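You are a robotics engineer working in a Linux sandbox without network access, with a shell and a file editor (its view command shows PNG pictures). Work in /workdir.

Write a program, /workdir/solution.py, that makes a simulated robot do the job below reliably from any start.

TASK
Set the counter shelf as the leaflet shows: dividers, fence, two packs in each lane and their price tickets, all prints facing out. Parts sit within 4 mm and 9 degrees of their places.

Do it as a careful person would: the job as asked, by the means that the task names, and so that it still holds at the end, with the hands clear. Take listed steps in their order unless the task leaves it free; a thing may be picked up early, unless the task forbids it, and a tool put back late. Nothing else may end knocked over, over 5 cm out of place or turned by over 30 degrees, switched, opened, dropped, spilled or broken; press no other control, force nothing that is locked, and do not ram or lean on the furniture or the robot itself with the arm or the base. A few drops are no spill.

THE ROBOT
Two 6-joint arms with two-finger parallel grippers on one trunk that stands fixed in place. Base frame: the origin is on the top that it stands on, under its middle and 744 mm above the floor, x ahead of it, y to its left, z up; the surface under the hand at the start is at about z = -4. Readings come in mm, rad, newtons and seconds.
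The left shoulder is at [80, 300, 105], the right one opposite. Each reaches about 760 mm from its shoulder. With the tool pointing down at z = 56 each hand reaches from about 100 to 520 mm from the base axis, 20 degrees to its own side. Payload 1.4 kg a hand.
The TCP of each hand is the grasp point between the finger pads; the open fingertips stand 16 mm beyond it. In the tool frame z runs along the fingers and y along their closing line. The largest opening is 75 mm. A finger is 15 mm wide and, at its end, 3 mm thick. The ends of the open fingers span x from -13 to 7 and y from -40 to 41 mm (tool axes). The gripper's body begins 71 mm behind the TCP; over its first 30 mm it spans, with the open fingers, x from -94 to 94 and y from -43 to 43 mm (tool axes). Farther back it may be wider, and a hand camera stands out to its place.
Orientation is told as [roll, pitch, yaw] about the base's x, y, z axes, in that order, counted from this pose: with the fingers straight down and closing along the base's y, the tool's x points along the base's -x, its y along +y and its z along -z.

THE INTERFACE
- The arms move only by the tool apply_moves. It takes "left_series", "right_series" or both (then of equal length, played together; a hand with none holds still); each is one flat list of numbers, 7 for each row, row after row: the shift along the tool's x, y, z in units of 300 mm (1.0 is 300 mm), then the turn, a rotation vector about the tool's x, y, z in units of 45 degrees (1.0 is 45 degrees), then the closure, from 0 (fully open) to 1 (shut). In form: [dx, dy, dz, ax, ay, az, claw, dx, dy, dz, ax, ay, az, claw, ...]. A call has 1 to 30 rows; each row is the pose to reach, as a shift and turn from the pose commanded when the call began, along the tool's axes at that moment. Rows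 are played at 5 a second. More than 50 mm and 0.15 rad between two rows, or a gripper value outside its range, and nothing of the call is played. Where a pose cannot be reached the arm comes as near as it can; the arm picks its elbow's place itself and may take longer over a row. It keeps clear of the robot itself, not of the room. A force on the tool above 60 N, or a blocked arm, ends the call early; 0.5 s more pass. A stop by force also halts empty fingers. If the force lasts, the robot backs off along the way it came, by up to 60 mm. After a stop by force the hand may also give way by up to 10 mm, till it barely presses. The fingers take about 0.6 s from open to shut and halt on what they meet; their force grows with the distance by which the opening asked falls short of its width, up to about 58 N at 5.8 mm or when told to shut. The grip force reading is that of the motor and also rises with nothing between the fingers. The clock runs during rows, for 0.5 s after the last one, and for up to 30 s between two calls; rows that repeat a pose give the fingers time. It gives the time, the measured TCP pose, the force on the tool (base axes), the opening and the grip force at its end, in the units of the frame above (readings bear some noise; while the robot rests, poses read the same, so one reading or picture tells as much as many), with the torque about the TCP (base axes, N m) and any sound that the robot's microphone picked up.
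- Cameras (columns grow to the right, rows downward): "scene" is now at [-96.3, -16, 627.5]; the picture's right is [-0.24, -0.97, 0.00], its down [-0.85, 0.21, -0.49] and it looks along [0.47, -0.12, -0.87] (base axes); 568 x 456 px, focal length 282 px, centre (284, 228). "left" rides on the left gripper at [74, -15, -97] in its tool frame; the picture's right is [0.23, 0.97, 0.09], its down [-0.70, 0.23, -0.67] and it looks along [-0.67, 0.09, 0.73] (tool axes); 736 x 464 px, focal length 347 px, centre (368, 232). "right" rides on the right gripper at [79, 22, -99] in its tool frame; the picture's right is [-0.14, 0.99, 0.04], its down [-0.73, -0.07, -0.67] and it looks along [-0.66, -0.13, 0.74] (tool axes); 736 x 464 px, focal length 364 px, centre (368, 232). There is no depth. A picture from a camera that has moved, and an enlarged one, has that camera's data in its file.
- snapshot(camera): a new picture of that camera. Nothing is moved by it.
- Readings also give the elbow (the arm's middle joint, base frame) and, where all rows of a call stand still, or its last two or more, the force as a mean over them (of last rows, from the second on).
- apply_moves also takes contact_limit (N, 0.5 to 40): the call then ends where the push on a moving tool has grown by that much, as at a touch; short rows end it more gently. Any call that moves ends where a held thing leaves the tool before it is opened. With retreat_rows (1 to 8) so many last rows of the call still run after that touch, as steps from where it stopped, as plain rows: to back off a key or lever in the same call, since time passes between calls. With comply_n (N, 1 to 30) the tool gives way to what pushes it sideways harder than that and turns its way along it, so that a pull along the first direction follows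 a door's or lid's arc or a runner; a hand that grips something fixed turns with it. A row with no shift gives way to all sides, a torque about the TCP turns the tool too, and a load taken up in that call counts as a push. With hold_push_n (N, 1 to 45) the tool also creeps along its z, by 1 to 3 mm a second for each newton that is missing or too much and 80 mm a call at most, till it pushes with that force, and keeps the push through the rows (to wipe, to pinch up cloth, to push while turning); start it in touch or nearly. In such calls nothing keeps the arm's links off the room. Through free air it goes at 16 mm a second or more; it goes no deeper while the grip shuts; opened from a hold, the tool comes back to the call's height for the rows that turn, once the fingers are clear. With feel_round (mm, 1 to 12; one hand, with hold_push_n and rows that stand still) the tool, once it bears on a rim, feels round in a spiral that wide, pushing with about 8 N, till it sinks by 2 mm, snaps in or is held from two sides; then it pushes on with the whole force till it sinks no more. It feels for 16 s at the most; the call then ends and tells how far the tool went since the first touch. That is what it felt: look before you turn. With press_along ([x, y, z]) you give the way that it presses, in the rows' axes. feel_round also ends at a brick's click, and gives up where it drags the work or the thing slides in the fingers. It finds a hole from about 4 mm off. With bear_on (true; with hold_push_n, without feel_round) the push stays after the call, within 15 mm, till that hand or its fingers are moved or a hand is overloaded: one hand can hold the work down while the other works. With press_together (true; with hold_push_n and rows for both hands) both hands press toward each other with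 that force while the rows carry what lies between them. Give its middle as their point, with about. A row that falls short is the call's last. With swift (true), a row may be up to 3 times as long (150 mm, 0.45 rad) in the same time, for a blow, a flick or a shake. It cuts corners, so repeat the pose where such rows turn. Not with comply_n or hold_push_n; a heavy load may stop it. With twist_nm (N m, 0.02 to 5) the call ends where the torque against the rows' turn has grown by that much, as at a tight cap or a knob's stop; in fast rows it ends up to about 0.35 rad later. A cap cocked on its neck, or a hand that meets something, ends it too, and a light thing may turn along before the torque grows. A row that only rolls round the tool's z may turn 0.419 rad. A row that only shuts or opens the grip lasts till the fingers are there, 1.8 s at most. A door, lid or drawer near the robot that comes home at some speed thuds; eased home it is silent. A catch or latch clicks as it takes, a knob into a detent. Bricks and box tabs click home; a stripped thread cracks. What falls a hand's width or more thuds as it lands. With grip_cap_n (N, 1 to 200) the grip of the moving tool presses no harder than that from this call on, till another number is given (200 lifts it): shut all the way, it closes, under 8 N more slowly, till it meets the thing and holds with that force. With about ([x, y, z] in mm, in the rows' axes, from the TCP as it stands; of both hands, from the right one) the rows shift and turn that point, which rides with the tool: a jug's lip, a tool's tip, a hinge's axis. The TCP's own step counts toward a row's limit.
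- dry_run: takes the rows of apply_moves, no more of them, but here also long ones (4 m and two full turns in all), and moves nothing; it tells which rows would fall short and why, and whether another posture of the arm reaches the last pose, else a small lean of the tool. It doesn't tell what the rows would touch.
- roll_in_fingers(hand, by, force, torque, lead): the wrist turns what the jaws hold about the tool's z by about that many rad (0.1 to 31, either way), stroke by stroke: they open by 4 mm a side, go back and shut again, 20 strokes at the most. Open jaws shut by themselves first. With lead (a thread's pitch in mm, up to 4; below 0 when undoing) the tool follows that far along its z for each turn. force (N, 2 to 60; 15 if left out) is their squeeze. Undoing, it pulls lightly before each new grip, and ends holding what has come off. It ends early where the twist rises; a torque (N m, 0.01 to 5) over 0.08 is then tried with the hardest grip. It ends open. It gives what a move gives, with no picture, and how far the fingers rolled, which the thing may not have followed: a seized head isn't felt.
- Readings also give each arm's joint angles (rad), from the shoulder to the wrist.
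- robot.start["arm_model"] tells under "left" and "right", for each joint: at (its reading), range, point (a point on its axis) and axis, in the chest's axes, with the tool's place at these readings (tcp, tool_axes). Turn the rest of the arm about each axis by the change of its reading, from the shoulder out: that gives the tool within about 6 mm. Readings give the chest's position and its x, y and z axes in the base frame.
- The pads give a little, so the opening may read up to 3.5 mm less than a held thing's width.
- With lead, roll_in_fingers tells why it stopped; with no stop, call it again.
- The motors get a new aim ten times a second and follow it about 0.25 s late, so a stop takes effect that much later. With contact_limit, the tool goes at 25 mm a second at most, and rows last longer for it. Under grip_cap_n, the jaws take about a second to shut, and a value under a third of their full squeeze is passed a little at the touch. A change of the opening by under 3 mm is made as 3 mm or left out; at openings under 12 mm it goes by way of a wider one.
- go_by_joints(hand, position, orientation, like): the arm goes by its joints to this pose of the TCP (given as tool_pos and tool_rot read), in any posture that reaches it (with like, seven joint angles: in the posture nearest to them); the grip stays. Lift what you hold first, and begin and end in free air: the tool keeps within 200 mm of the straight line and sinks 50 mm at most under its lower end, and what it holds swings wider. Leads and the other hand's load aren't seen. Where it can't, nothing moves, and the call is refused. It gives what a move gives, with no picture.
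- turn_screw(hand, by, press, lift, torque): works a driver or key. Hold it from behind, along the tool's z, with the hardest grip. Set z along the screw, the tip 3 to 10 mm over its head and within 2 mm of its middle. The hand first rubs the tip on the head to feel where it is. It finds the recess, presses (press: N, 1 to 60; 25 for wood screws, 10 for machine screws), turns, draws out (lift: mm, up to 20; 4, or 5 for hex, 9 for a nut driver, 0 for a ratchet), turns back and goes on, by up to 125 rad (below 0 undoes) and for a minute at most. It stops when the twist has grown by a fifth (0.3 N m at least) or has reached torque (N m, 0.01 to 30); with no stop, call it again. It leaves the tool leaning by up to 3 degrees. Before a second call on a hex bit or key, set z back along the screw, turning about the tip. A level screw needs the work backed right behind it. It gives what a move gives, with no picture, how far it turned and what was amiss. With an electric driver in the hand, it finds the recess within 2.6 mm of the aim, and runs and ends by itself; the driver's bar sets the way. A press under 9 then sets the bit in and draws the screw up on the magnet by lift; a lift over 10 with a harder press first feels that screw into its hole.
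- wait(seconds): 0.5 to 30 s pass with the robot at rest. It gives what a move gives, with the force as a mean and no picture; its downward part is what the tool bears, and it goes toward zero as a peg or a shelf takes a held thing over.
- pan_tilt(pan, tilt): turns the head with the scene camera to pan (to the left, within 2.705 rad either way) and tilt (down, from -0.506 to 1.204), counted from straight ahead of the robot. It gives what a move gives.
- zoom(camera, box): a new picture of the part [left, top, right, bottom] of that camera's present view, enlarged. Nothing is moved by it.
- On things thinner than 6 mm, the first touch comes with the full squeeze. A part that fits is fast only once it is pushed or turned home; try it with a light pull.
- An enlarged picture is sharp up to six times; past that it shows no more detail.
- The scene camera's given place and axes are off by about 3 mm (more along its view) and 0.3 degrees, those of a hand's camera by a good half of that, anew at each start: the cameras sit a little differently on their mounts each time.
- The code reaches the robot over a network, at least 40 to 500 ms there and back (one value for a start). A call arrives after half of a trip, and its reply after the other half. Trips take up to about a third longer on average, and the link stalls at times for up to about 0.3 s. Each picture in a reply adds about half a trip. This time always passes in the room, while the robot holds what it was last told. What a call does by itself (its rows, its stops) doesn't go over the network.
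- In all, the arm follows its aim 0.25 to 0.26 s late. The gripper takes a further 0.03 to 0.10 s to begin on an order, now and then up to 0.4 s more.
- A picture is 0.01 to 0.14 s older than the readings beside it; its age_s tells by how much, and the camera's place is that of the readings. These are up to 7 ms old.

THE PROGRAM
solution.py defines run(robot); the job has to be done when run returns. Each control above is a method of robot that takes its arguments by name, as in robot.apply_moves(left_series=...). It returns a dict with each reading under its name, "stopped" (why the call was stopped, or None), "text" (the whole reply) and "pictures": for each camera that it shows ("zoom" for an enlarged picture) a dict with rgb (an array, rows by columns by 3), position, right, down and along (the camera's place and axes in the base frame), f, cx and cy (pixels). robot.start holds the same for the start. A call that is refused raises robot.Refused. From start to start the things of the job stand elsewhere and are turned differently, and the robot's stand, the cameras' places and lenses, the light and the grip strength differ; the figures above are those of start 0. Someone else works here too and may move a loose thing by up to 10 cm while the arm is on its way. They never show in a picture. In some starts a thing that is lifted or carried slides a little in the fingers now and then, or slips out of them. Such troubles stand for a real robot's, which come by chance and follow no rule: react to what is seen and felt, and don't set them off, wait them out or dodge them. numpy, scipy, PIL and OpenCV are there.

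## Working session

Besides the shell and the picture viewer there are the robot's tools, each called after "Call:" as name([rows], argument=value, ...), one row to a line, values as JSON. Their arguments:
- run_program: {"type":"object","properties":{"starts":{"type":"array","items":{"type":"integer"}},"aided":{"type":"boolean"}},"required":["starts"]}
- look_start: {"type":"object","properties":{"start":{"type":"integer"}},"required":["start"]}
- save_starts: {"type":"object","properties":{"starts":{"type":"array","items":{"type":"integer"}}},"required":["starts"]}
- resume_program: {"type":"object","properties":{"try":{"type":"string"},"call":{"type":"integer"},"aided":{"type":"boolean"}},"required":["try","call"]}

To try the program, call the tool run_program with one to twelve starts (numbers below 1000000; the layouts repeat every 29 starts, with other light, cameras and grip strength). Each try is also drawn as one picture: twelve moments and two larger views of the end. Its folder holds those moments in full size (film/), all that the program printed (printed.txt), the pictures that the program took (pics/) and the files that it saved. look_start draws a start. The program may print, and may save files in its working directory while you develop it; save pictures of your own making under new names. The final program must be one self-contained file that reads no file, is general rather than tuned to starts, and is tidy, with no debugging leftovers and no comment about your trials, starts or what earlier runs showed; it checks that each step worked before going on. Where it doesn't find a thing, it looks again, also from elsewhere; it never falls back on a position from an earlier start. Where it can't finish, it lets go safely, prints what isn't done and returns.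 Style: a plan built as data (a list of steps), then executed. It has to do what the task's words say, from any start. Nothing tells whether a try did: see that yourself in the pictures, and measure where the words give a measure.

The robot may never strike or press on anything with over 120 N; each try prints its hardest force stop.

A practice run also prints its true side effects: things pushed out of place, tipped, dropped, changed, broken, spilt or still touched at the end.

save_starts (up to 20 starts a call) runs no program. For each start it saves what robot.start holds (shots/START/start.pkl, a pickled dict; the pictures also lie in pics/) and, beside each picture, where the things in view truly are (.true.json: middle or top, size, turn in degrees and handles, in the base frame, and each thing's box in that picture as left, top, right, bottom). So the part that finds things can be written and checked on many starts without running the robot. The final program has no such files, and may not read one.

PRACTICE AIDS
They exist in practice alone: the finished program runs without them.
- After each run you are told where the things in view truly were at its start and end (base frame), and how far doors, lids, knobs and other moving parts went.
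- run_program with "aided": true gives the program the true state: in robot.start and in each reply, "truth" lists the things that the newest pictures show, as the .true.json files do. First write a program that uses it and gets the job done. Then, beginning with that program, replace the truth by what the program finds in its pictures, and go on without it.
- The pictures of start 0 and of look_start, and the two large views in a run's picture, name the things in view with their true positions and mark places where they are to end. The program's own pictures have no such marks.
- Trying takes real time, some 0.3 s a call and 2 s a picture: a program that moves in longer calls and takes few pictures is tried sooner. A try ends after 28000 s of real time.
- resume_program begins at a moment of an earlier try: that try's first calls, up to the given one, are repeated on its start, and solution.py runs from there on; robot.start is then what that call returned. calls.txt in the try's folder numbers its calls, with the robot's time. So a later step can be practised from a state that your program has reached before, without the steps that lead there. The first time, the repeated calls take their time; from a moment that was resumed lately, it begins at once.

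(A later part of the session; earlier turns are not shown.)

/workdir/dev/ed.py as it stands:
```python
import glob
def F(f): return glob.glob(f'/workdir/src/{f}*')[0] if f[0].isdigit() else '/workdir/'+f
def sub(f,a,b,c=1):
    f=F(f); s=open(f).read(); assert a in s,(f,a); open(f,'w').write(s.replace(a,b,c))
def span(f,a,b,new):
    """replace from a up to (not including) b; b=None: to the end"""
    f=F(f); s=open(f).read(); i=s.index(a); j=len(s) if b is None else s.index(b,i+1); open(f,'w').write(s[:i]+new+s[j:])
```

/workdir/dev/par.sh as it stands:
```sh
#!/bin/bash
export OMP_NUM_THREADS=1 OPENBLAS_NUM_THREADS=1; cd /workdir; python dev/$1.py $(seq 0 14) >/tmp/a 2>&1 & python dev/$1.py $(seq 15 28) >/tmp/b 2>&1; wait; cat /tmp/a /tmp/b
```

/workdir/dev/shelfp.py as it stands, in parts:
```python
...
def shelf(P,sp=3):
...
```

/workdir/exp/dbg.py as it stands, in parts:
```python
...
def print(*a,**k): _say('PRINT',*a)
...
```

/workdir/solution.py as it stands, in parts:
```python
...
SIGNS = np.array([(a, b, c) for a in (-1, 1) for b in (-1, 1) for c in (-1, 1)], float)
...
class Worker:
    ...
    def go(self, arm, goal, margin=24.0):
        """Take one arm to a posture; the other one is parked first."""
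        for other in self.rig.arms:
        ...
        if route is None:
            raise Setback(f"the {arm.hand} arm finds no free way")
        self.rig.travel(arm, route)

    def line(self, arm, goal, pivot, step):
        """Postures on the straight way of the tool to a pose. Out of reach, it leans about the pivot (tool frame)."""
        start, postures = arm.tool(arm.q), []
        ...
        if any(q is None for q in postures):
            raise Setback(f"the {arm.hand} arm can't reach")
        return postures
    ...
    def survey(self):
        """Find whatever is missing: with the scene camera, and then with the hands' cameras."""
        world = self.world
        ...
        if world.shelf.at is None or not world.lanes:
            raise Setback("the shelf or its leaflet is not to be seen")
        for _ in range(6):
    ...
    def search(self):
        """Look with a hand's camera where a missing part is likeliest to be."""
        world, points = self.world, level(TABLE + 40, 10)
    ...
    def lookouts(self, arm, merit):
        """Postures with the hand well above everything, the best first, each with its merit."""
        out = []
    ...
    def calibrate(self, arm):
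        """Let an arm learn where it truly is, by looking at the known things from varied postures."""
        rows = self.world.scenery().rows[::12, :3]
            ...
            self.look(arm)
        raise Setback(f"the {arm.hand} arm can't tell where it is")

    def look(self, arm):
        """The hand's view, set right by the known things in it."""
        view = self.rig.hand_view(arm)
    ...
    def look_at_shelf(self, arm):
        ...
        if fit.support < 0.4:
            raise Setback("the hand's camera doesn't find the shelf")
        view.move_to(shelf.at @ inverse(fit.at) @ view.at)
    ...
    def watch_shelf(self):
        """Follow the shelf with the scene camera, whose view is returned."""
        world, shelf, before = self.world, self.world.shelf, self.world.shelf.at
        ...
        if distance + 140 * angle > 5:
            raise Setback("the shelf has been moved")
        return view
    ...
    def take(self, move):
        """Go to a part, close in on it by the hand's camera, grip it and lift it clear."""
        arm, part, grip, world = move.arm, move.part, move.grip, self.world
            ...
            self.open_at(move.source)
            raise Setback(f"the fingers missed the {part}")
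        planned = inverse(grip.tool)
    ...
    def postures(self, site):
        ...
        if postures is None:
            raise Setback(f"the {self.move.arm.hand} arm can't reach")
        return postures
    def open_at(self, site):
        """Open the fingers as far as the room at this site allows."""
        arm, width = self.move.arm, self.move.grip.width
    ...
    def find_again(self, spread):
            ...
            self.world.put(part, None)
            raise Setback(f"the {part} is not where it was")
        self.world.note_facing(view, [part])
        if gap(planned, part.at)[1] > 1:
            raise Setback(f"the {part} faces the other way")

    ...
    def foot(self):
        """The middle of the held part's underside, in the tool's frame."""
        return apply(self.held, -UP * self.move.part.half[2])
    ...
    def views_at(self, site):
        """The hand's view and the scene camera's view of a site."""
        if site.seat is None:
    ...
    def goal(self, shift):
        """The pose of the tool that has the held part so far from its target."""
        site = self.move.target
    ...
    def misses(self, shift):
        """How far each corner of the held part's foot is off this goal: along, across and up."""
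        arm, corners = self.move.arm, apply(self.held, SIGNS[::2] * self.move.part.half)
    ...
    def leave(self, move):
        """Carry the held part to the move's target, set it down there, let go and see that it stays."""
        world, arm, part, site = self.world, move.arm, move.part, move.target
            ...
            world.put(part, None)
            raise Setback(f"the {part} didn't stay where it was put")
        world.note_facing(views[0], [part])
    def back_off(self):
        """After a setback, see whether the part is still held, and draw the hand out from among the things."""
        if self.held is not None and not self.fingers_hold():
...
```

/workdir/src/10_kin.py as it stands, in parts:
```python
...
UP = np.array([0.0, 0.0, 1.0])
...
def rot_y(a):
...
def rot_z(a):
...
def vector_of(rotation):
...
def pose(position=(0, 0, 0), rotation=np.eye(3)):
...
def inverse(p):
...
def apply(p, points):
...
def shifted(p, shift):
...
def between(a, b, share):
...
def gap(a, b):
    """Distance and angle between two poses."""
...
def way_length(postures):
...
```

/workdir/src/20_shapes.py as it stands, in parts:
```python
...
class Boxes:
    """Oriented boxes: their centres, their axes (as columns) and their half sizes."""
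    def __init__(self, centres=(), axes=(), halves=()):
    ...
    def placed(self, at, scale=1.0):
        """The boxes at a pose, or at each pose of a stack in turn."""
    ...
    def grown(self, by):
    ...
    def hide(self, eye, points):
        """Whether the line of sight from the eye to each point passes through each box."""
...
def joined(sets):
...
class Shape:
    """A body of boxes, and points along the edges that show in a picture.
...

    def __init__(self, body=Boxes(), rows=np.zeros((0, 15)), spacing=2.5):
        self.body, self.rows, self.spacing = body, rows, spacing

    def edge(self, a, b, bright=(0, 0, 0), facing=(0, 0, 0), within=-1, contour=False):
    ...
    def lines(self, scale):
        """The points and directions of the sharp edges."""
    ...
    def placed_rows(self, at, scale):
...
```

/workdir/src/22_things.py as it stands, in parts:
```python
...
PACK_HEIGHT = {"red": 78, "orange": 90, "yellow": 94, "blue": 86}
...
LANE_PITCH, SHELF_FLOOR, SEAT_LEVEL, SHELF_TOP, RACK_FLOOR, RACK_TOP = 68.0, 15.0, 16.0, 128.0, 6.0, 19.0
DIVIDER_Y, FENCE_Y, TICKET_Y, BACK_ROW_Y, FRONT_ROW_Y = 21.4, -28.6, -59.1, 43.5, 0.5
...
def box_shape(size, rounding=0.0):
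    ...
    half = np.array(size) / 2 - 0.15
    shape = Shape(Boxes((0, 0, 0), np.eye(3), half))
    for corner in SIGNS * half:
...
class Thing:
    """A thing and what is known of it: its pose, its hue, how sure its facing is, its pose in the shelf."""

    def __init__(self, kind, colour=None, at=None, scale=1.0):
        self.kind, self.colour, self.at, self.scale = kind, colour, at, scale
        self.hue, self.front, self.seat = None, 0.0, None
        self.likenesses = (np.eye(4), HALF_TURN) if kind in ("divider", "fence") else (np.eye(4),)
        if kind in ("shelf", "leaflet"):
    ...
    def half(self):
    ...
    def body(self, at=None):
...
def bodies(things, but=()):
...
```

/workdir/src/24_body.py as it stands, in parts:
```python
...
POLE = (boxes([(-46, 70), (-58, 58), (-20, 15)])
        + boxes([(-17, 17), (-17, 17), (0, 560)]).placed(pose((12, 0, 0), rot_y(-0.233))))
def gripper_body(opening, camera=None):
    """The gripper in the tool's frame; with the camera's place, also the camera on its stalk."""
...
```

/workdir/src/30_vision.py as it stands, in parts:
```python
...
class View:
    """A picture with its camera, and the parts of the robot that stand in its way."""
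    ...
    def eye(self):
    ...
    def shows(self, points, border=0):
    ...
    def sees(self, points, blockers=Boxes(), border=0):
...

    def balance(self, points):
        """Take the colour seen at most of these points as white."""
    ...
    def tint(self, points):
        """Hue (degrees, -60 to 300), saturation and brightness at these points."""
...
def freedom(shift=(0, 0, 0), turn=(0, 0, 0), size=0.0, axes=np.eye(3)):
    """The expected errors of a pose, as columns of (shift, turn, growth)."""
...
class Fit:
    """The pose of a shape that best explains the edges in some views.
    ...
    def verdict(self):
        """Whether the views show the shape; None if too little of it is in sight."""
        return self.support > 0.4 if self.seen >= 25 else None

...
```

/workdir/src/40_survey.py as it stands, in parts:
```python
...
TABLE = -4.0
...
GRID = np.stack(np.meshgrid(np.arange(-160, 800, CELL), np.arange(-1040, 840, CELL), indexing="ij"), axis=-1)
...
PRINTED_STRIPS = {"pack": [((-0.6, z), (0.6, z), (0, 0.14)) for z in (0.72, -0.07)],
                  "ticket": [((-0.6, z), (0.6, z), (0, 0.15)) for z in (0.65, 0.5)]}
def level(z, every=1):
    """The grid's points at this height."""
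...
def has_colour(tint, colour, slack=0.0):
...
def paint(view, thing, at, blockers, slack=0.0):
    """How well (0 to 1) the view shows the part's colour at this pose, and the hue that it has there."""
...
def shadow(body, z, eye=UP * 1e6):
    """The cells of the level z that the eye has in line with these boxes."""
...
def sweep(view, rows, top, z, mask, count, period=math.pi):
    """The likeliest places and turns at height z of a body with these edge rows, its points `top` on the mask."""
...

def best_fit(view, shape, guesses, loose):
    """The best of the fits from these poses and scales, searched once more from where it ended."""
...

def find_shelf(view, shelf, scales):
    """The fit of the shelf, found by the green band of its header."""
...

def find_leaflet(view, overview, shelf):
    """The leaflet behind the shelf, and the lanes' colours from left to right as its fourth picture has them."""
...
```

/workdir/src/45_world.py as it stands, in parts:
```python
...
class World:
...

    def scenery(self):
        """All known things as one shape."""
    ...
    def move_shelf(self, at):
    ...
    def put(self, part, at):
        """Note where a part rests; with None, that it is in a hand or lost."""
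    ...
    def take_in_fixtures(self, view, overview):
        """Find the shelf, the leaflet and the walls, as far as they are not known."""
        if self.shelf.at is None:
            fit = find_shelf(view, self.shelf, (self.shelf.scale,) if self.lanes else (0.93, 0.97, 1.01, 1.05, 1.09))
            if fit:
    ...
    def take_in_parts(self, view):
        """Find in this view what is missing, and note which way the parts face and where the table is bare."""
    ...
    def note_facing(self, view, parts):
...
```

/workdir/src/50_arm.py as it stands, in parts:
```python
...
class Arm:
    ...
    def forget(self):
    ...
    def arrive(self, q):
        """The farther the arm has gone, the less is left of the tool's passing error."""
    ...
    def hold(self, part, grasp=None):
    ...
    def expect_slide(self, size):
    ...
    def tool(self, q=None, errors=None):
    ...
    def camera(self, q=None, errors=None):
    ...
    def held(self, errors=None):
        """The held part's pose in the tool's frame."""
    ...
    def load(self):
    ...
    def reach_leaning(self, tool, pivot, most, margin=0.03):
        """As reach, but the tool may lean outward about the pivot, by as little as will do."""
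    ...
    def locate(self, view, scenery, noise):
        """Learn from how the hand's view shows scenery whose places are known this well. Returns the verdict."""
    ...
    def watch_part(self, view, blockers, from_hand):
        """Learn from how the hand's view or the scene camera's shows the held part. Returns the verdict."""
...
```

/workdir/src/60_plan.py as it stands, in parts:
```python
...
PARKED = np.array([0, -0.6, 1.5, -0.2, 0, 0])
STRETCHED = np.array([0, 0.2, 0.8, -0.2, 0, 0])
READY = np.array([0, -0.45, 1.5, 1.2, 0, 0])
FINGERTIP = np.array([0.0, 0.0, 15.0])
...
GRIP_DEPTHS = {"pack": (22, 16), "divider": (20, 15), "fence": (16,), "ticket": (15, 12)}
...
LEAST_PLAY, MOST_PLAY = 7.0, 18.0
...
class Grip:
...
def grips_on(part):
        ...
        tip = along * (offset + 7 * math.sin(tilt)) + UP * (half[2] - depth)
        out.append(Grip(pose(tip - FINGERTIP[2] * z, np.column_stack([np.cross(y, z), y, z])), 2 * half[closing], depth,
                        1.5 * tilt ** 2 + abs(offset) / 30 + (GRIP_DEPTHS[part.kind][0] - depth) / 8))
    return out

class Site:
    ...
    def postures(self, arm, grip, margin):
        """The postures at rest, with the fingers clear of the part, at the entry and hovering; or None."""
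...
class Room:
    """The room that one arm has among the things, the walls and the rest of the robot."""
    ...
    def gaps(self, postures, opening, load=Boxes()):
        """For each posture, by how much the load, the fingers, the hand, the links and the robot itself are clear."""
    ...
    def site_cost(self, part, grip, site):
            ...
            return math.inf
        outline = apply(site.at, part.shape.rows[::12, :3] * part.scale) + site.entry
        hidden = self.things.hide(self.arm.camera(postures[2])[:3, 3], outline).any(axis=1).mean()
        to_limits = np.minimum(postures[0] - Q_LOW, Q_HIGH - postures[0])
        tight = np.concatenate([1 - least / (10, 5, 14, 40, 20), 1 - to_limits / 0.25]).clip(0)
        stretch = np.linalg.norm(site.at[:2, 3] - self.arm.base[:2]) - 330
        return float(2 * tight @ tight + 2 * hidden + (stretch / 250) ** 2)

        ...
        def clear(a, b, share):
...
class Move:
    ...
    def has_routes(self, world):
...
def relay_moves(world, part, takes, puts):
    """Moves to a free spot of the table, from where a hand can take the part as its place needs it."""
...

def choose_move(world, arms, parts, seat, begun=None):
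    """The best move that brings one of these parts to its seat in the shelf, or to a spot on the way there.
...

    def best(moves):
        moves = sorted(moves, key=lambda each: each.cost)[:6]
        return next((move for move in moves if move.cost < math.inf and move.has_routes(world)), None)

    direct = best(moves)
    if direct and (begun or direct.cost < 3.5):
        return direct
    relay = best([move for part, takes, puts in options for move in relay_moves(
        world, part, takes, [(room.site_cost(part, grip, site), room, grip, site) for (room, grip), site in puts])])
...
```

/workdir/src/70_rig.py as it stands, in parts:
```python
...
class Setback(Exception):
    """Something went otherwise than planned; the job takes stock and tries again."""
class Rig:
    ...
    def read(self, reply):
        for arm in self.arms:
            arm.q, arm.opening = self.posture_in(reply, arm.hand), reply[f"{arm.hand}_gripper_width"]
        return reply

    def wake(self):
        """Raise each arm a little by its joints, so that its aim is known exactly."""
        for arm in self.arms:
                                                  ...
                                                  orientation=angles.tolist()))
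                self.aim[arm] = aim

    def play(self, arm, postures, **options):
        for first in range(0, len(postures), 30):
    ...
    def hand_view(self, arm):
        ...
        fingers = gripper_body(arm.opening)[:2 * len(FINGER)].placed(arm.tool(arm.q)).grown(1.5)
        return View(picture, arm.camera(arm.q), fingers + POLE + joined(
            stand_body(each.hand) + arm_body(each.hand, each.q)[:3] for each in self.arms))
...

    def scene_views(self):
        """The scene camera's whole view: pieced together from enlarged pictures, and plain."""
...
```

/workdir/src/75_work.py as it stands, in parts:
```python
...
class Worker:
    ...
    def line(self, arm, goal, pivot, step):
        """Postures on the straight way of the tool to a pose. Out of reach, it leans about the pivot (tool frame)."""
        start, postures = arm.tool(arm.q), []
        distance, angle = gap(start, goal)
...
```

View /workdir/start0/pics/000_scene.png

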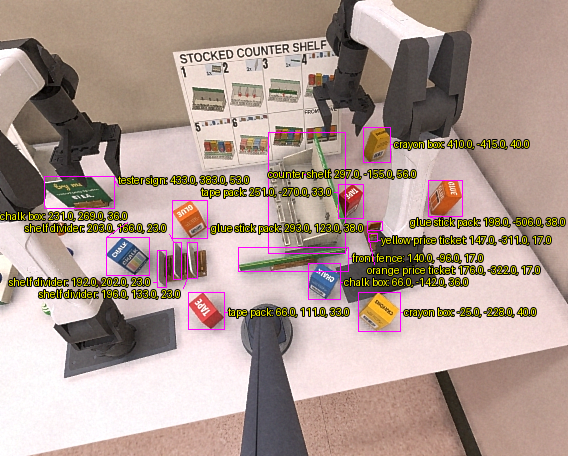

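```bash
cd /workdir && PYTHONPATH=dev python - <<'EOF'
from ed import *
sub('20','''    def __init__(self, body=Boxes(), rows=np.zeros((0, 15)), spacing=2.5):
        self.body, self.rows, self.spacing = body, rows, spacing
''','''    def __init__(self, body=Boxes(), rows=np.zeros((0, 15)), spacing=2.5, faint=False):
        self.body, self.rows, self.spacing, self.faint = body, rows, spacing, faint
''')
sub('22','shape = Shape(Boxes((0, 0, 0), np.eye(3), half))','shape = Shape(Boxes((0, 0, 0), np.eye(3), half), faint=rounding > 0)')
sub('22','''    """A thing and what is known of it: its pose, its hue, how sure its facing is, its pose in the shelf."""
''','''    """A thing and what is known of it."""
''')
sub('22','''        self.hue, self.front, self.seat = None, 0.0, None
''','''        self.hue, self.failed_grips = None, []
        self.front = 0.0  # how sure it is which side is its front
        self.seat = None  # its pose in the shelf's frame, once it is in there
''')
sub('30','return self.support > 0.4 if self.seen >= 25 else None','return self.support > (0.3 if self.shape.faint else 0.4) if self.seen >= 25 else None')
span('45','    def scenery(self):','    def balance','''    def scenery(self, things):
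        """The edges of these things as one shape, with all known things to hide them."""
        rows, count = [], 0
        for thing in things:
            rows.append(thing.shape.placed_rows(thing.at, thing.scale))
            rows[-1][:, 12] += count * (rows[-1][:, 12] >= 0)
            count += len(thing.shape.body)
        return Shape(bodies(things) + bodies(self.known, things), np.vstack(rows))

''')
sub('60','''        out.append(Grip(pose(tip - FINGERTIP[2] * z, np.column_stack([np.cross(y, z), y, z])), 2 * half[closing], depth,
                        1.5 * tilt ** 2 + abs(offset) / 30 + (GRIP_DEPTHS[part.kind][0] - depth) / 8))
''','''        tool = pose(tip - FINGERTIP[2] * z, np.column_stack([np.cross(y, z), y, z]))
        cost = 1.5 * tilt ** 2 + abs(offset) / 30 + (GRIP_DEPTHS[part.kind][0] - depth) / 8
        cost += sum(gap(tool, failed.tool)[1] < 0.3 for failed in part.failed_grips)
        out.append(Grip(tool, 2 * half[closing], depth, cost))
''')
sub('60','''        outline = apply(site.at, part.shape.rows[::12, :3] * part.scale) + site.entry
        hidden = self.things.hide(self.arm.camera(postures[2])[:3, 3], outline).any(axis=1).mean()
''','''        outline, eye = part.shape.rows[::12, :3] * part.scale, (grip.tool @ self.arm.mount)[:3, 3]
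        hidden = np.mean([self.things.hide(apply(site.at, eye) + shift, apply(site.at, outline) + shift).any(axis=1)
                          for shift in (0 * UP, site.entry)])
''')
sub('60','return float(2 * tight @ tight + 2 * hidden + (stretch / 250) ** 2)','return float(2 * tight @ tight + 3 * hidden ** 2 + (stretch / 250) ** 2)')
sub('70','''            arm.q, arm.opening = self.posture_in(reply, arm.hand), reply[f"{arm.hand}_gripper_width"]
''','''            arm.arrive(self.posture_in(reply, arm.hand))
            arm.opening = reply[f"{arm.hand}_gripper_width"]
''')
s=open(F('70')).read().replace('arm.tool(arm.q)','arm.tool()').replace('arm.camera(arm.q)','arm.camera()'); open(F('70'),'w').write(s)
sub('70','''                             + gripper_body(arm.opening, arm.mount[:3, 3]).placed(arm.tool()).grown(2)
''','''                             + gripper_body(arm.opening, arm.mount[:3, 3]).placed(arm.tool()).grown(2)
''')
span('70','    def scene_views(self):',None,'''    def overview(self):
        return View(self.robot.snapshot(camera="scene")["pictures"]["scene"], blockers=self.body())

    def sharp_overview(self):
        """The scene camera's whole view, pieced together from enlarged pictures."""
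        tiles = [[self.zoom(np.array([column, row]) / 4, 0.25) for column in range(4)] for row in range(4)]
        pieced = {**tiles[0][0], "rgb": np.vstack([np.hstack([tile["rgb"] for tile in row]) for row in tiles])}
        return View(pieced, blockers=self.body())
''')
EOF
cat dev/jumps.py | head -40; cat dev/lib.py dev/s2.py | head -70; sed -n 1,12p runs/025_start8/calls.txt | cut -c1-300
```

```text
import json,sys,glob,numpy as np
for d in sorted(glob.glob('/workdir/runs/'+sys.argv[1]+'/truth.txt')):
    seen={}; out=[]; held=set()
    for l in open(d):
        n,j=l.split(' ',1); t=json.loads(j); t=t['things'] if isinstance(t,dict) else t
        for x in t:
            if 'centre' not in x: continue
            P=seen.setdefault(x['name'],[]); c=np.array(x['centre']); cap={'shelf divider':3}.get(x['name'],2 if 'pack' in x['name'] or 'box' in x['name'] else 1)
            ds=[np.linalg.norm(c-p) for p in P]
            if len(P)<cap and min(ds,default=99)>15: P.append(c); continue
            k=int(np.argmin(ds))
            if ds[k]>8 and abs(c[2]-P[k][2])<2 and c[2]<72 and x['foot_top_z'][0]<9: out.append((int(n),x['name'],P[k][:2].tolist(),(c-P[k])[:2].tolist()))
            P[k]=c
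    print(d.split('/')[-2],n,out[:4])
import sys,glob,os,time; sys.path.insert(0,'/workdir/dev'); os.chdir('/workdir')
from ld import *
for _f in sorted(glob.glob('/workdir/src/*.py')): exec(compile(open(_f).read(),_f,'exec'))
np.set_printoptions(precision=2,suppress=True,linewidth=200)
def draw(view,pts,im=None,col=(255,0,255),k=1):
    if im is None: im=cv2.resize(view.rgb.clip(0,255).astype(np.uint8),None,fx=k,fy=k,interpolation=cv2.INTER_CUBIC)
    for u in (view.pixels(pts)+.5)*k-.5: cv2.circle(im,tuple(np.rint(u*16).astype(int).clip(-1e6,1e6).astype(int)),10,col,-1,cv2.LINE_AA,4)
    return im
def scat(x,y,c=None,w=260,h=200,title=''):
    im=np.full((h,w,3),255,np.uint8); x=np.array(x,float); y=np.array(y,float); cv2.rectangle(im,(0,0),(w-1,h-1),(0,0,0))
    fx=lambda v:int(10+(v-x.min())/(np.ptp(x)+1e-9)*(w-20)); fy=lambda v:int(h-18-(v-y.min())/(np.ptp(y)+1e-9)*(h-36))
    cv2.line(im,(fx(0),0),(fx(0),h),(200,200,200)) if x.min()<0<x.max() else 0; cv2.line(im,(0,fy(0)),(w,fy(0)),(200,200,200)) if y.min()<0<y.max() else 0
    for i in range(len(x)): cv2.circle(im,(fx(x[i]),fy(y[i])),2,(255,0,0) if c is None or c[i]>0 else (0,0,255),-1)
    cv2.putText(im,f'{title} y {y.min():.1f}..{y.max():.1f}',(3,12),0,.4,(0,0,0)); cv2.putText(im,f'x {x.min():.2f}..{x.max():.2f}',(3,h-4),0,.4,(0,0,0)); return im
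def wire(view,B,im,col=(255,0,255),k=1):
    for c in B.corners():
        if view.local(c)[:,2].min()<10: continue
        u=((view.pixels(c)+.5)*k-.5)*16
        for i in range(8):
            for b in (1,2,4):
                if not i&b: cv2.line(im,tuple(map(int,u[i])),tuple(map(int,u[i|b])),col,1,cv2.LINE_AA,4)
    return im
def img(view,k=1): return cv2.resize(view.rgb.clip(0,255).astype(np.uint8),None,fx=k,fy=k,interpolation=cv2.INTER_CUBIC if k>1 else cv2.INTER_AREA)
def qread(r,h):
    j=r[h+'_joint angles']; g=1 if h=='left' else -1
    return np.array([-g*j[0],j[1],j[3],j[4],g*(j[5]-math.pi/2),g*j[6]])
from s1 import *
NM={'tape':'red','crayon':'yellow','chalk':'blue','glue':'orange'}
def tthings(v,s):
    out=[]
    for t in TRUTH[s]:
        n=t['name'].split(); T,g=tw(v,s,t); k=TRUTH[s][0]['size'][0]/285.6*g
        kind,col=('pack',NM[n[0]]) if n[0] in NM else ('ticket',n[0]) if n[-1]=='ticket' else (n[-1],None)
        out.append(Thing(kind,col,T,k))
    return out
if __name__=='__main__':
  for s in map(int,sys.argv[1:]):
    v=sview(s); C=find_colours(v); TT=tthings(v,s); sh=TT[0]
    f=Fit([v],sh.shape,sh.at,sh.scale,freedom((5,5,0),(0,0,.02),.01)).search(); D=f.at@inverse(sh.at)
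    for t in TT: t.at=D@t.at; t.scale=f.scale
    o=f'{s} '; t0=time.time()
    for kind,col in [('pack',c) for c in COLOURS]+[('ticket',c) for c in COLOURS]+[('divider',None),('fence',None),('sign',None)]:
        known=[t for t in TT if t.kind=='shelf' or (t.kind=='pack' and (kind,col)!=(t.kind,t.colour))]
        c=candidates(v,Thing(kind,col,scale=f.scale),TABLE+RACK_FLOOR*f.scale*(kind!='pack'),C,known,12 if kind=='divider' else 8)
        tr=[t for t in TT if (t.kind,t.colour)==(kind,col)]
        ok=lambda e,t:np.linalg.norm((e[1]-t.at)[:2,3])<8 and abs(wrap(2*(yaw_of(e[1])-yaw_of(t.at))))<.2
        o+=f"{kind[0]}{(col or '')[:1]} "+','.join('%d'%(100*max([e[0] for e in c if ok(e,t)]+[0])) for t in tr)+'/%d  '%(100*max([e[0] for e in c if not any(ok(e,t) for t in tr)]+[0]))
    print(o,round(time.time()-t0))
1 0.9 s go_by_joints
2 1.9 s go_by_joints
3 8.1 s apply_moves
4 12.7 s apply_moves
5 13.8 s apply_moves
6 14.9 s apply_moves
7 15.8 s apply_moves
8 16.7 s apply_moves
9 16.8 s zoom
10 17.1 s zoom
11 17.3 s zoom
12 17.6 s zoom
```

```bash
cd /workdir && cat > src/74_scout.py <<'EOF'


# ---------------------------------------------------------------------------
# Going about and looking round
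# ---------------------------------------------------------------------------

ENOUGH_SIGHTINGS = 5


class Scout:
    """Moves the arms through free air, and keeps what is known of the table up to date."""

    def __init__(self, robot):
        self.rig, self.world = Rig(robot), World()
        self.random = np.random.default_rng(0)
        self.unseen = np.ones(GRID[::10, ::10].shape[:2])
        self.given_up = []  # the parts that the last survey didn't find

    def go(self, arm, goal, margin=24.0):
        """Take one arm to a posture; the other one is parked first."""
        for other in self.rig.arms:
            if other is not arm and goal is not PARKED and way_length([other.q, PARKED]) > 40:
                self.go(other, PARKED)
        route = Room(self.world, arm).route(arm.q, goal, arm.opening, arm.load(), margin)
        if route is None:
            raise Setback(f"the {arm.hand} arm finds no free way")
        self.rig.travel(arm, route)

    def park(self):
        for arm in self.rig.arms:
            self.go(arm, PARKED)

    def line(self, arm, goal, pivot, step):
        """Postures on the straight way of the tool to a pose. Out of reach, it leans about the pivot (tool frame)."""
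        start, postures = arm.tool(), []
        distance, angle = gap(start, goal)
        for share in np.linspace(0, 1, 2 + int(max(distance, 150 * angle) / step))[1:]:
            tool = between(start @ pose(pivot), goal @ pose(pivot), share)
            postures.append(arm.reach_leaning(tool @ pose(-pivot), tool[:3, 3], 0.4, 0.015))
        if any(q is None for q in postures):
            raise Setback(f"the {arm.hand} arm can't reach")
        return postures

    def survey(self):
        """Find whatever is missing: with the scene camera, and then with the hands' cameras."""
        world = self.world
        self.park()
        for aside in (PARKED, STRETCHED):
            if aside is PARKED or world.missing:
                for arm in self.rig.arms:
                    self.rig.travel(arm, [arm.q, aside])
                view = world.balance(self.rig.sharp_overview())
                world.take_in_fixtures(view, self.rig.overview())
                if world.lanes:
                    self.take_in(view, 0.1)
        for arm in self.rig.arms:
            self.rig.travel(arm, [arm.q, PARKED])
        if not world.lanes:
            raise Setback("the shelf or its leaflet is not to be seen")
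        for _ in range(6):
            if world.missing:
                self.search()
        self.given_up = world.missing

    def take_in(self, view, left):
        self.world.take_in_parts(view)
        points = level(TABLE + 40, 10)
        self.unseen[view.sees(points.reshape(-1, 3), bodies(self.world.known)).reshape(self.unseen.shape)] *= left

    def search(self):
        """Look with a hand's camera where a missing part is likeliest to be."""
        world, points = self.world, level(TABLE + 40, 10)
        weights = self.unseen * np.exp(-(np.linalg.norm(points - world.shelf.at[:3, 3], axis=-1) / 330) ** 2)
        if any(part.kind != "pack" for part in world.missing):
            weights *= 1 + 30 * world.racks[::10, ::10]
        weights[shadow(bodies((world.shelf, world.leaflet)) + world.walls, TABLE)[::10, ::10]] = 0
        weights[points[..., 0] < -60] = 0
        points, weights = points[weights > 0.02 * weights.max()], weights[weights > 0.02 * weights.max()]
        blockers = bodies(world.known)

        def merit(view):
            return weights @ (view.sees(points, blockers, 30) & (np.linalg.norm(points - view.eye, axis=1) < 420))

        self.take_in(self.look_from_best(merit), 0.05)

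    def lookouts(self, arm, merit):
        """Postures with the hand well above everything, the best first, each with its merit."""
        out = []
        for q in self.random.uniform((-2, -0.6, 0.9, 0.7, -0.5, -1.9), (2, 0.7, 1.9, 1.45, 0.5, 1.9), (1200, 6)):
            tool = arm.tool(q)
            if 180 < tool[2, 3] < 280 and tool[2, 2] < -0.6:
                out.append((merit(View(self.rig.pictures[arm.hand], arm.camera(q), POLE)), q))
        room, margin = Room(self.world, arm), 35 if arm.sightings else 59
        return ((value, q) for value, q in sorted(out, key=lambda each: -each[0])
                if np.all(room.gaps([q], arm.opening) >= (0, margin, margin - 3, 40, 10)))

    def look_from_best(self, merit):
        _, q, arm = max(((*next(self.lookouts(arm, merit), (-1, READY)), arm) for arm in self.rig.arms),
                        key=lambda each: each[0])
        self.calibrate(arm)
        self.go(arm, q)
        return self.look(arm)

    def calibrate(self, arm):
        """Let an arm learn where it truly is, by looking at the known things from varied postures."""
        points = self.world.scenery(self.world.known).rows[::12, :3]

        def merit(view):
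            return np.sum(view.shows(points, 50) / np.linalg.norm(points - view.eye, axis=1).clip(330) ** 2)

        for _ in range(3 * ENOUGH_SIGHTINGS):
            sightings = arm.sightings
            if sightings >= ENOUGH_SIGHTINGS:
                return
            good = [q for _, q in itertools.islice(self.lookouts(arm, merit), 1 + 10 * sightings)] or [READY]
            self.go(arm, max(good, key=arm.doubt), 30 if sightings else 50)
            self.watch_shelf()
            self.look(arm)
            if arm.sightings == sightings < 3:
                arm.forget()
        raise Setback(f"the {arm.hand} arm can't tell where it is")

    def look(self, arm):
        """The hand's view, set right by the known things in it."""
        view = self.rig.hand_view(arm)
        arm.locate(view, self.world.scenery(self.world.known), 1.5)
        return self.world.balance(view)

    def look_at_shelf(self, arm):
        """The hand's view, set right by the shelf above all."""
        view = self.look(arm)
        if arm.locate(view, self.world.scenery([self.world.shelf]), 0.3) is False:
            raise Setback("the hand's camera doesn't find the shelf")
        return view

    def watch_shelf(self):
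        """Follow the shelf with the scene camera, whose view is returned."""
        world, shelf, before = self.world, self.world.shelf, self.world.shelf.at
        blockers = bodies(world.parts) + joined(arm.load().placed(arm.tool()) for arm in self.rig.arms)

        def fit_from(at, spread):
            return Fit([view], shelf.shape, at, shelf.scale, spread * freedom((1, 1, 0), (0, 0, 0.005)),
                       blockers=blockers.grown(1.5)).search(500, 2)

        view = self.rig.close_view(shelf.body().grown(10))
        fit = fit_from(before, 2)
        if fit.seen > 150 and fit.support < 0.65:
            view = world.balance(self.rig.close_view(shelf.body().grown(90)))
            guesses = [before @ pose((x, 0, 0)) for x in (0, -LANE_PITCH, LANE_PITCH)]
            fit = max((fit_from(at, 4) for at in guesses + header_guesses(view, shelf, shelf.scale)),
                      key=lambda each: (each.support - 0.3) * each.seen)
            if fit.support < 0.5:
                raise Setback("the scene camera doesn't find the shelf")
        if fit.seen > 150:
            world.move_shelf(fit.at)
        distance, angle = gap(before, shelf.at)
        if distance + 140 * angle > 5:
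            raise Setback("the shelf has been moved")
        return view

    def watch_loose_parts(self):
        """Note as missing the coloured parts that the scene camera no longer sees where they stood."""
        view = self.world.balance(self.rig.overview())
        for part in self.world.loose:
            blockers = bodies(self.world.known, [part])
            if (part.kind == "pack" and view.sees(part.body().corners()[0, 1::2], blockers).all()
                    and paint(view, part, part.at, blockers, 6)[0] < 0.5):
                self.world.put(part, None)

    def refit(self, part, views, spread, guesses=()):
        """Correct a resting part's pose by these views. Returns whether they show it there; None if they can't."""
        blockers = bodies(self.world.known, [part])
        loose = freedom((spread, spread, 0.4 + spread / 2), (0.005, 0.005, spread / 2 / part.half[0]))
        fit = max((Fit(views, part.shape, at, part.scale, loose, blockers=blockers).search(800, 3)
                   for at in guesses or [part.at]), key=lambda each: each.merit)
        verdict = fit.verdict and any(paint(view, part, fit.at, blockers, 6)[0] > 0.5 for view in views)
        if verdict:
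            self.world.put(part, fit.at)
        return verdict

    def inspect(self, part):
        """A hand's view from where one of the part's faces is seen best."""
        blockers, corners = bodies(self.world.known, [part]), apply(part.at, SIGNS[1::2] * part.half * (1, 1, 0.3))

        def merit(view):
            eye = apply(inverse(part.at), view.eye)
            return view.sees(corners, blockers, 40).mean() ** 3 * abs(eye[1]) / (eye @ eye)

        return self.look_from_best(merit)

    def check_facing(self, part):
        """Make sure which side of a part is its front."""
        for _ in range(4):
            unsure = [each for each in self.world.loose if each.kind in PRINTED_STRIPS and each.front < 0.7]
            if part in unsure:
                view = self.inspect(part)
                self.world.note_facing(view, [each for each in unsure if self.refit(each, [view], 1.5)])
EOF
cat > src/75_work.py <<'EOF'


# ---------------------------------------------------------------------------
# Taking and placing
# ---------------------------------------------------------------------------

GRIP_FORCE = {"pack": 14, "divider": 35, "fence": 45, "ticket": 30}
WEIGHT = {"pack": 0.9, "divider": 0.2, "fence": 0.4, "ticket": 0.1}
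# From this height on a part is so far in its slot that it slides home when it is let go.
SLIDES_HOME = {"divider": 6.0, "fence": 6.5, "ticket": 3.5}
# Where to aim, along and across a part, at each try to set it down.
AIMS = np.array([(0, 0, 0), (0, 0, 0), (0, 1.2, 0), (0, -1.2, 0), (1.8, 0, 0), (-1.8, 0, 0)])


class Worker(Scout):
    """Carries out moves."""

    def __init__(self, robot):
        super().__init__(robot)
        self.move = None
        self.way_out = None  # the shift that frees the hand, while it is among things

    @property
    def is_holding(self):
        return any(arm.part for arm in self.rig.arms)

    def postures(self, site):
        postures = site.postures(self.move.arm, self.move.grip, 0.0)
        if postures is None:
            raise Setback(f"the {self.move.arm.hand} arm can't reach")
        return postures

    def open_at(self, site):
        """Open the fingers as far as the room at this site allows."""
        arm, width = self.move.arm, self.move.grip.width
        space = Room(self.world, arm, [self.move.part]).gaps(self.postures(site)[:2], width + LEAST_PLAY)[:, 1].min()
        self.rig.open_to(arm, width + np.clip(space + LEAST_PLAY / 2, LEAST_PLAY, MOST_PLAY))

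    def fingers_hold(self):
        width = self.move.grip.width
        return max(1.5, width - 5) < self.move.arm.opening < width + 3

    def find_again(self, spread):
        """Check that the part to be taken is where the move has it."""
        arm, part, planned = self.move.arm, self.move.part, self.move.part.at
        view = self.look(arm)
        if (not self.refit(part, [view], spread)
                and self.refit(part, [view, self.scene_view_of(part, planned)], spread) is False):
            self.world.put(part, None)
            raise Setback(f"the {part} is not where it was")
        self.world.note_facing(view, [part])
        if gap(planned, part.at)[1] > 1:
            raise Setback(f"the {part} faces the other way")

    def take(self, move):
        """Go to a part, close in on it by the hand's camera, grip it and lift it clear."""
        arm, part, grip = move.arm, move.part, move.grip
        self.move = move
        self.go(arm, self.postures(move.source)[1])
        self.watch_shelf()
        self.open_at(move.source)
        self.find_again(3.5)
        self.way_out = UP * (grip.depth + 20)
        for height in (grip.depth + 6, 0):
            for _ in range(3):
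                self.rig.settle(arm, self.line(arm, shifted(part.at @ grip.tool, UP * height), FINGERTIP, 4))
                self.find_again(1.5)
                off = (inverse(arm.tool()) @ shifted(part.at @ grip.tool, UP * height))[:3, 3]
                if np.all(np.abs(off) < (3, 2 if height else 1.3, 2.5)):
                    break
        self.close_on_part()
        tool = arm.tool()
        self.rig.settle(arm, self.line(arm, shifted(tool, move.source.entry), self.foot, 3))
        self.rig.follow(arm, self.line(arm, shifted(tool, move.source.hover), self.foot, 8))
        self.way_out = None

    def close_on_part(self):
        """The fingers bring the part into their middle plane, and leave it as it lies in that plane."""
        arm, part, planned = self.move.arm, self.move.part, inverse(self.move.grip.tool)
        seen = inverse(arm.tool()) @ part.at
        self.rig.open_to(arm, 0, GRIP_FORCE[part.kind])
        self.world.put(part, None)
        if not self.fingers_hold():
            self.open_at(self.move.source)
            raise Setback(f"the fingers missed the {part}")
        swing = vector_of(seen[:3, :3] @ planned[:3, :3].T)[1]
        arm.hold(part, pose(seen[:3, 3] * (1, 0, 1), rot_y(swing) @ planned[:3, :3]))
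        self.rig.bear(arm, WEIGHT[part.kind])

    @property
    def foot(self):
        """The middle of the held part's underside, in the tool's frame."""
        return apply(self.move.arm.held(), -UP * self.move.part.half[2])

    def scene_view_of(self, part, at):
        return self.world.balance(self.rig.close_view(part.body(at).grown(70)))

    def views_at(self, site):
        """The hand's view and the scene camera's view of a site."""
        if site.seat is None:
            return [self.look(self.move.arm), self.scene_view_of(self.move.part, site.at)]
        scene = self.world.balance(self.watch_shelf())
        return [self.look_at_shelf(self.move.arm), scene]

    def check_hold(self, slide):
        """Measure how the part lies in the fingers, where it may have slid by about so much."""
        arm, views = self.move.arm, self.views_at(self.move.target)
        if not self.fingers_hold():
            raise Setback(f"the {arm.part} is no longer in the fingers")
        for size in (slide, 5.0):
            arm.expect_slide(size)
            verdicts = [arm.watch_part(view, bodies(self.world.known), view is views[0]) for view in views]
            if True in verdicts or False not in verdicts:
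                return
        raise Setback(f"the {arm.part} is not seen in the fingers")

    def goal(self, shift):
        """The pose of the tool that has the held part so far from its target."""
        site = self.move.target
        at = site.at if site.seat is None else self.world.shelf.at @ site.seat
        return shifted(at @ inverse(self.move.arm.held()), shift)

    def misses(self, shift):
        """How far each corner of the held part's foot is off this goal: along, across and up."""
        arm = self.move.arm
        corners = apply(arm.held(), SIGNS[::2] * arm.part.half)
        return (apply(arm.tool(), corners) - apply(self.goal(shift), corners)) @ self.move.target.at[:3, :3]

    def glide_to(self, shift):
        """Bring the held part so far from its target. Returns how far above that the hand stays."""
        return self.rig.glide(self.move.arm, self.line(self.move.arm, self.goal(shift), self.foot, 2.5))[2]

    def line_up(self, aside):
        arm, site = self.move.arm, self.move.target
        for _ in range(4):
            self.rig.settle(arm, self.line(arm, self.goal(site.entry + aside), self.foot, 4))
            self.check_hold(0.6)
            if np.all(np.abs(self.misses(site.entry + aside)) < ((1.3, 1.0, 4) if site.slotted else (2, 2, 5))):
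                break
        self.way_out = site.entry

    def lower(self, aside, *depths):
        """Lower the held part till it bears, to each of these depths below its target in turn."""
        start = self.move.target.entry[2]
        for height in (*np.linspace(start, -depths[0], 2 + int(start / 11))[1:-1], *np.negative(depths)):
            lag = self.glide_to(height * UP + aside)
            if lag > 6 or (self.move.target.slotted and height + lag < 1.5):
                break
        return height + lag

    def push_into_slot(self, aside):
        self.lower(aside, 1, 4)
        self.check_hold(0.8)
        return self.misses(0 * UP)[:, 2].max() < SLIDES_HOME[self.move.part.kind]

    def stand_on_table(self, aside):
        height = self.lower(aside, 1, 5, 9, 13)
        self.glide_to(height * UP + aside)
        return height < 10

    def stand_in_lane(self, aside):
        if self.lower(aside, -2) > 7:
            return False
        shift = aside + 2 * UP
        for _ in range(2):
            self.check_hold(0.6)
            for _ in range(5):
                off = self.move.target.at[:3, :3] @ self.misses(1.2 * UP).mean(axis=0)
                if np.linalg.norm(off[:2]) < 1 and off[2] < 2:
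                    break
                shift = shift - 0.4 * off.clip(-2, 2)
                self.glide_to(shift)
        return np.all(np.abs(self.misses(0 * UP).mean(axis=0)) < (2, 2, 4.5))

    def leave(self, move):
        """Carry the held part to the move's target, set it down there, let go and see that it stays."""
        site, self.move = move.target, move
        set_down = self.push_into_slot if site.slotted else self.stand_on_table if site.seat is None else self.stand_in_lane
        self.go(move.arm, self.postures(site)[3])
        self.check_hold(2.0)
        for aside in AIMS @ site.at[:3, :3].T:
            self.line_up(aside)
            if set_down(aside):
                return self.let_go()
        raise Setback(f"the {move.part} doesn't go into its place")

    def let_go(self):
        world, arm, part, site = self.world, self.move.arm, self.move.part, self.move.target
        tool, spread = arm.tool(), 0.7 if site.slotted else 1.5
        guesses = self.goal(0 * UP) @ arm.held(), tool @ arm.held()
        self.open_at(site)
        arm.hold(None)
        self.rig.bear(arm, 0)
        world.put(part, guesses[0])
        self.way_out = None
        self.rig.glide(arm, self.line(arm, shifted(tool, UP * (self.move.grip.depth + 20)), FINGERTIP, 3))
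        views = self.views_at(site)
        if not self.refit(part, views, spread, guesses):
            views = [self.inspect(part), self.scene_view_of(part, part.at)]
            if self.refit(part, views, spread, guesses) is False:
                world.put(part, None)
                raise Setback(f"the {part} didn't stay where it was put")
        world.note_facing(views[0], [part])

    def back_off(self):
        """After a setback, see whether the part is still held, and draw the hand out from among the things."""
        if self.move is None:
            return
        arm, way, self.way_out = self.move.arm, self.way_out, None
        self.move.part.failed_grips.append(self.move.grip)
        if arm.part and not self.fingers_hold():
            print(f"The {arm.part} has slipped out of the fingers.")
            arm.hold(None)
            self.rig.bear(arm, 0)
        with suppress(Setback):
            if way is not None:
                self.rig.glide(arm, self.line(arm, shifted(arm.tool(), way), FINGERTIP, 3))
            self.go(arm, READY if arm.part else PARKED)
EOF
cat > src/80_job.py <<'EOF'


# ---------------------------------------------------------------------------
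# The plan
# ---------------------------------------------------------------------------

# How far off its place a part may seem: distance and angle, with room for the cameras' errors.
TOLERANCE = (3.0, math.radians(6))


@dataclass(eq=False)
class Step:
    """One part to be put at (x, y) of the shelf, turned by yaw."""
    stage: str
    kind: str
    colour: str
    x: float
    y: float
    yaw: float = 0.0

    def __str__(self):
        return f"{self.colour or ''} {self.kind}".strip()

    def seat(self, part):
        """The part's pose in the shelf's frame."""
        return pose(np.array([self.x, self.y, SEAT_LEVEL]) * part.scale + UP * part.half[2], rot_z(self.yaw))

    def met_by(self, part):
        return str(part) == str(self) and part.seat is not None and any(
            np.all(np.less(gap(part.seat @ turn, self.seat(part)), TOLERANCE)) for turn in part.likenesses)

    def is_done(self, world):
        return any(map(self.met_by, world.parts))


def build_plan(lanes):
    """The leaflet's steps. In each row the low packs go first, so that the fingers find room beside the others."""
    lane_x = {colour: (lane - 1.5) * LANE_PITCH for lane, colour in enumerate(lanes)}
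    plan = [Step("dividers", "divider", None, x, DIVIDER_Y, math.pi / 2) for x in (-LANE_PITCH, 0, LANE_PITCH)]
    plan += [Step("fence", "fence", None, 0, FENCE_Y)]
    for stage, y in (("back row", BACK_ROW_Y), ("front row", FRONT_ROW_Y)):
        plan += [Step(stage, "pack", colour, lane_x[colour], y) for colour in sorted(lanes, key=PACK_HEIGHT.get)]
    return plan + [Step("tickets", "ticket", colour, lane_x[colour], TICKET_Y) for colour in lanes]


def advance(worker, step, plan):
    """Make one move toward the step's end."""
    world, arms = worker.world, worker.rig.arms
    worker.watch_shelf()
    if worker.is_holding:
        move = choose_move(world, arms, [worker.move.part], step.seat(worker.move.part), worker.move)
        if move is None:
            raise Setback(f"no way is found to set the {step} down")
        return worker.leave(move)
    worker.watch_loose_parts()
    parts = [part for part in world.parts if str(part) == str(step) and not any(each.met_by(part) for each in plan)]
    if all(part.at is None for part in parts) or world.missing != worker.given_up:
        worker.survey()
    parts = [part for part in parts if part.at is not None]
    if not parts:
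        raise Setback(f"no {step} is to be seen")
    worker.check_facing(parts[0])
    move = choose_move(world, arms, parts, step.seat(parts[0]))
    if move is None:
        raise Setback(f"no way is found to bring the {step} to its place")
    if move.arm.sightings < ENOUGH_SIGHTINGS:
        return worker.calibrate(move.arm)
    worker.take(move)
    worker.watch_shelf()
    return worker.leave(move)


def put_aside(worker):
    """Stand the held part on a free spot of the table."""
    move = choose_way_aside(worker.world, worker.move)
    if move is None:
        raise Setback(f"no spot is found for the {worker.move.part}")
    worker.leave(move)


def persist(worker, is_done, action, *arguments):
    """Repeat an action till its end is reached, or it has met too many setbacks."""
    setbacks = 0
    for _ in range(12):
        if is_done() or setbacks >= 5:
            break
        try:
            action(*arguments)
        except Setback as setback:
            print(f"Setback: {setback}.")
            setbacks += 1
            worker.back_off()
    return is_done()


def carry_out(worker, step, plan):
    """Work at a step. Returns whether the hands are free afterwards."""
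    persist(worker, lambda: step.is_done(worker.world), advance, worker, step, plan)
    return persist(worker, lambda: not worker.is_holding, put_aside, worker)


def run(robot):
    worker = Worker(robot)
    world = worker.world
    worker.rig.wake()
    if not persist(worker, lambda: world.lanes, worker.survey):
        print("Not done: the shelf and its leaflet were not found, so nothing was moved.")
        return
    plan = build_plan(world.lanes)
    # What fails gets a second turn at the end of its stage, when its neighbours are out of the way.
    turns = [step for _, steps in itertools.groupby(plan, key=lambda step: step.stage) for step in 2 * list(steps)]
    if all(step.is_done(world) or carry_out(worker, step, plan) for step in turns):
        with suppress(Setback):
            worker.park()
    undone = [f"{step} ({step.stage})" for step in plan if not step.is_done(world)]
    print(f"Not done: {', '.join(undone)}." if undone else "The shelf is set as the leaflet shows.")
EOF
PYTHONPATH=dev python - <<'EOF'
from ed import *
span('40','def find_shelf(','def find_leaflet','''def header_guesses(view, shelf, scale):
    """Poses of the shelf that go with the green band of its header."""
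    points = level(TABLE + (SHELF_TOP - 2) * scale)
    mask = ndimage.binary_dilation(has_colour(view.tint(points), "green") & view.shows(points))
    top = np.array([(x, 66.8, SHELF_TOP) for x in np.linspace(-135, 135, 16)]) * scale
    return sweep(view, shelf.shape.lines(scale), top, TABLE, mask, 3, 2 * math.pi)


def find_shelf(view, shelf):
    guesses = [(at, scale) for scale in (0.93, 0.97, 1.01, 1.05, 1.09) for at in header_guesses(view, shelf, scale)]
    loose = freedom((4, 4, 0), (0, 0, 0.02), 0.02)
    fit = max((Fit([view], shelf.shape, at, scale, loose).search(700, 2) for at, scale in guesses),
              key=lambda each: each.support, default=None)
    fit = fit and Fit([view], shelf.shape, fit.at, fit.scale, 0.4 * loose).search(700, 2)
    return fit if fit and fit.support > 0.6 else None


''')
span('40','def best_fit(','def header_guesses','')
sub('45','fit = find_shelf(view, self.shelf, (self.shelf.scale,) if self.lanes else (0.93, 0.97, 1.01, 1.05, 1.09))','fit = find_shelf(view, self.shelf)')
sub('45','''        if self.shelf.at is None:
            fit''','''        if not self.lanes:
            fit''')
sub('70','''                self.aim[arm] = aim
''','''                self.aim[arm] = aim
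            self.travel(arm, [aim, np.array([aim[0], aim[1] - 0.4, 1.25, 1.3, 0, aim[5]]), PARKED])
''')
sub('70','"""Raise each arm a little by its joints, so that its aim is known exactly."""','"""Raise each arm a little by its joints, so that its aim is known exactly, and park it."""')
sub('60','''    def best(moves):
        moves = sorted(moves, key=lambda each: each.cost)[:6]
        return next((move for move in moves if move.cost < math.inf and move.has_routes(world)), None)

    direct = best(moves)
''','''    direct = best_move(world, moves)
''')
sub('60','relay = best([move','relay = best_move(world, [move')
sub('60','def choose_move(','''def best_move(world, moves):
    moves = sorted(moves, key=lambda each: each.cost)[:6]
    return next((move for move in moves if move.cost < math.inf and move.has_routes(world)), None)


def choose_way_aside(world, begun):
    """The best move that leaves a held part on the table."""
    holds = [(0.0, Room(world, begun.arm), begun.grip, None)]
    return best_move(world, relay_moves(world, begun.part, holds, holds))


def choose_move(''')
EOF
grep -n "best_fit" src/*.py; cat src/*.py > /tmp/s.py; python -m pyflakes /tmp/s.py 2>&1 | head; (dev/par.sh w1)
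```

```text
python3.13: No module named pyflakes
0 B 9  35  MISS(yellow ticket) MISS(blue ticket)
1 B 10  84 
2 B 10  76 
3 B 10  133 
4 B 9  79 
5 B 10  63 
6 B 10  92 
7 B 11  128  MISS(red pack)
8 B 10  50 
9 B 10  68 
10 B 8  87 
11 B 10  135 
12 B 9  66 
13 B 9  86 
14 B 11  137 
15 B 11  77 
16 B 11  82 
17 B 12  87 
18 B 10  54 
19 B 12  103  MISS(orange pack)
20 B 11  60 
21 B 10  95 
22 B 10  74 
23 B 11  78 
24 B 10  109  OFF(blue pack 4 17)
25 B 9  75 
26 B 9  66 
27 B 10  55 
28 B 9  75 
```

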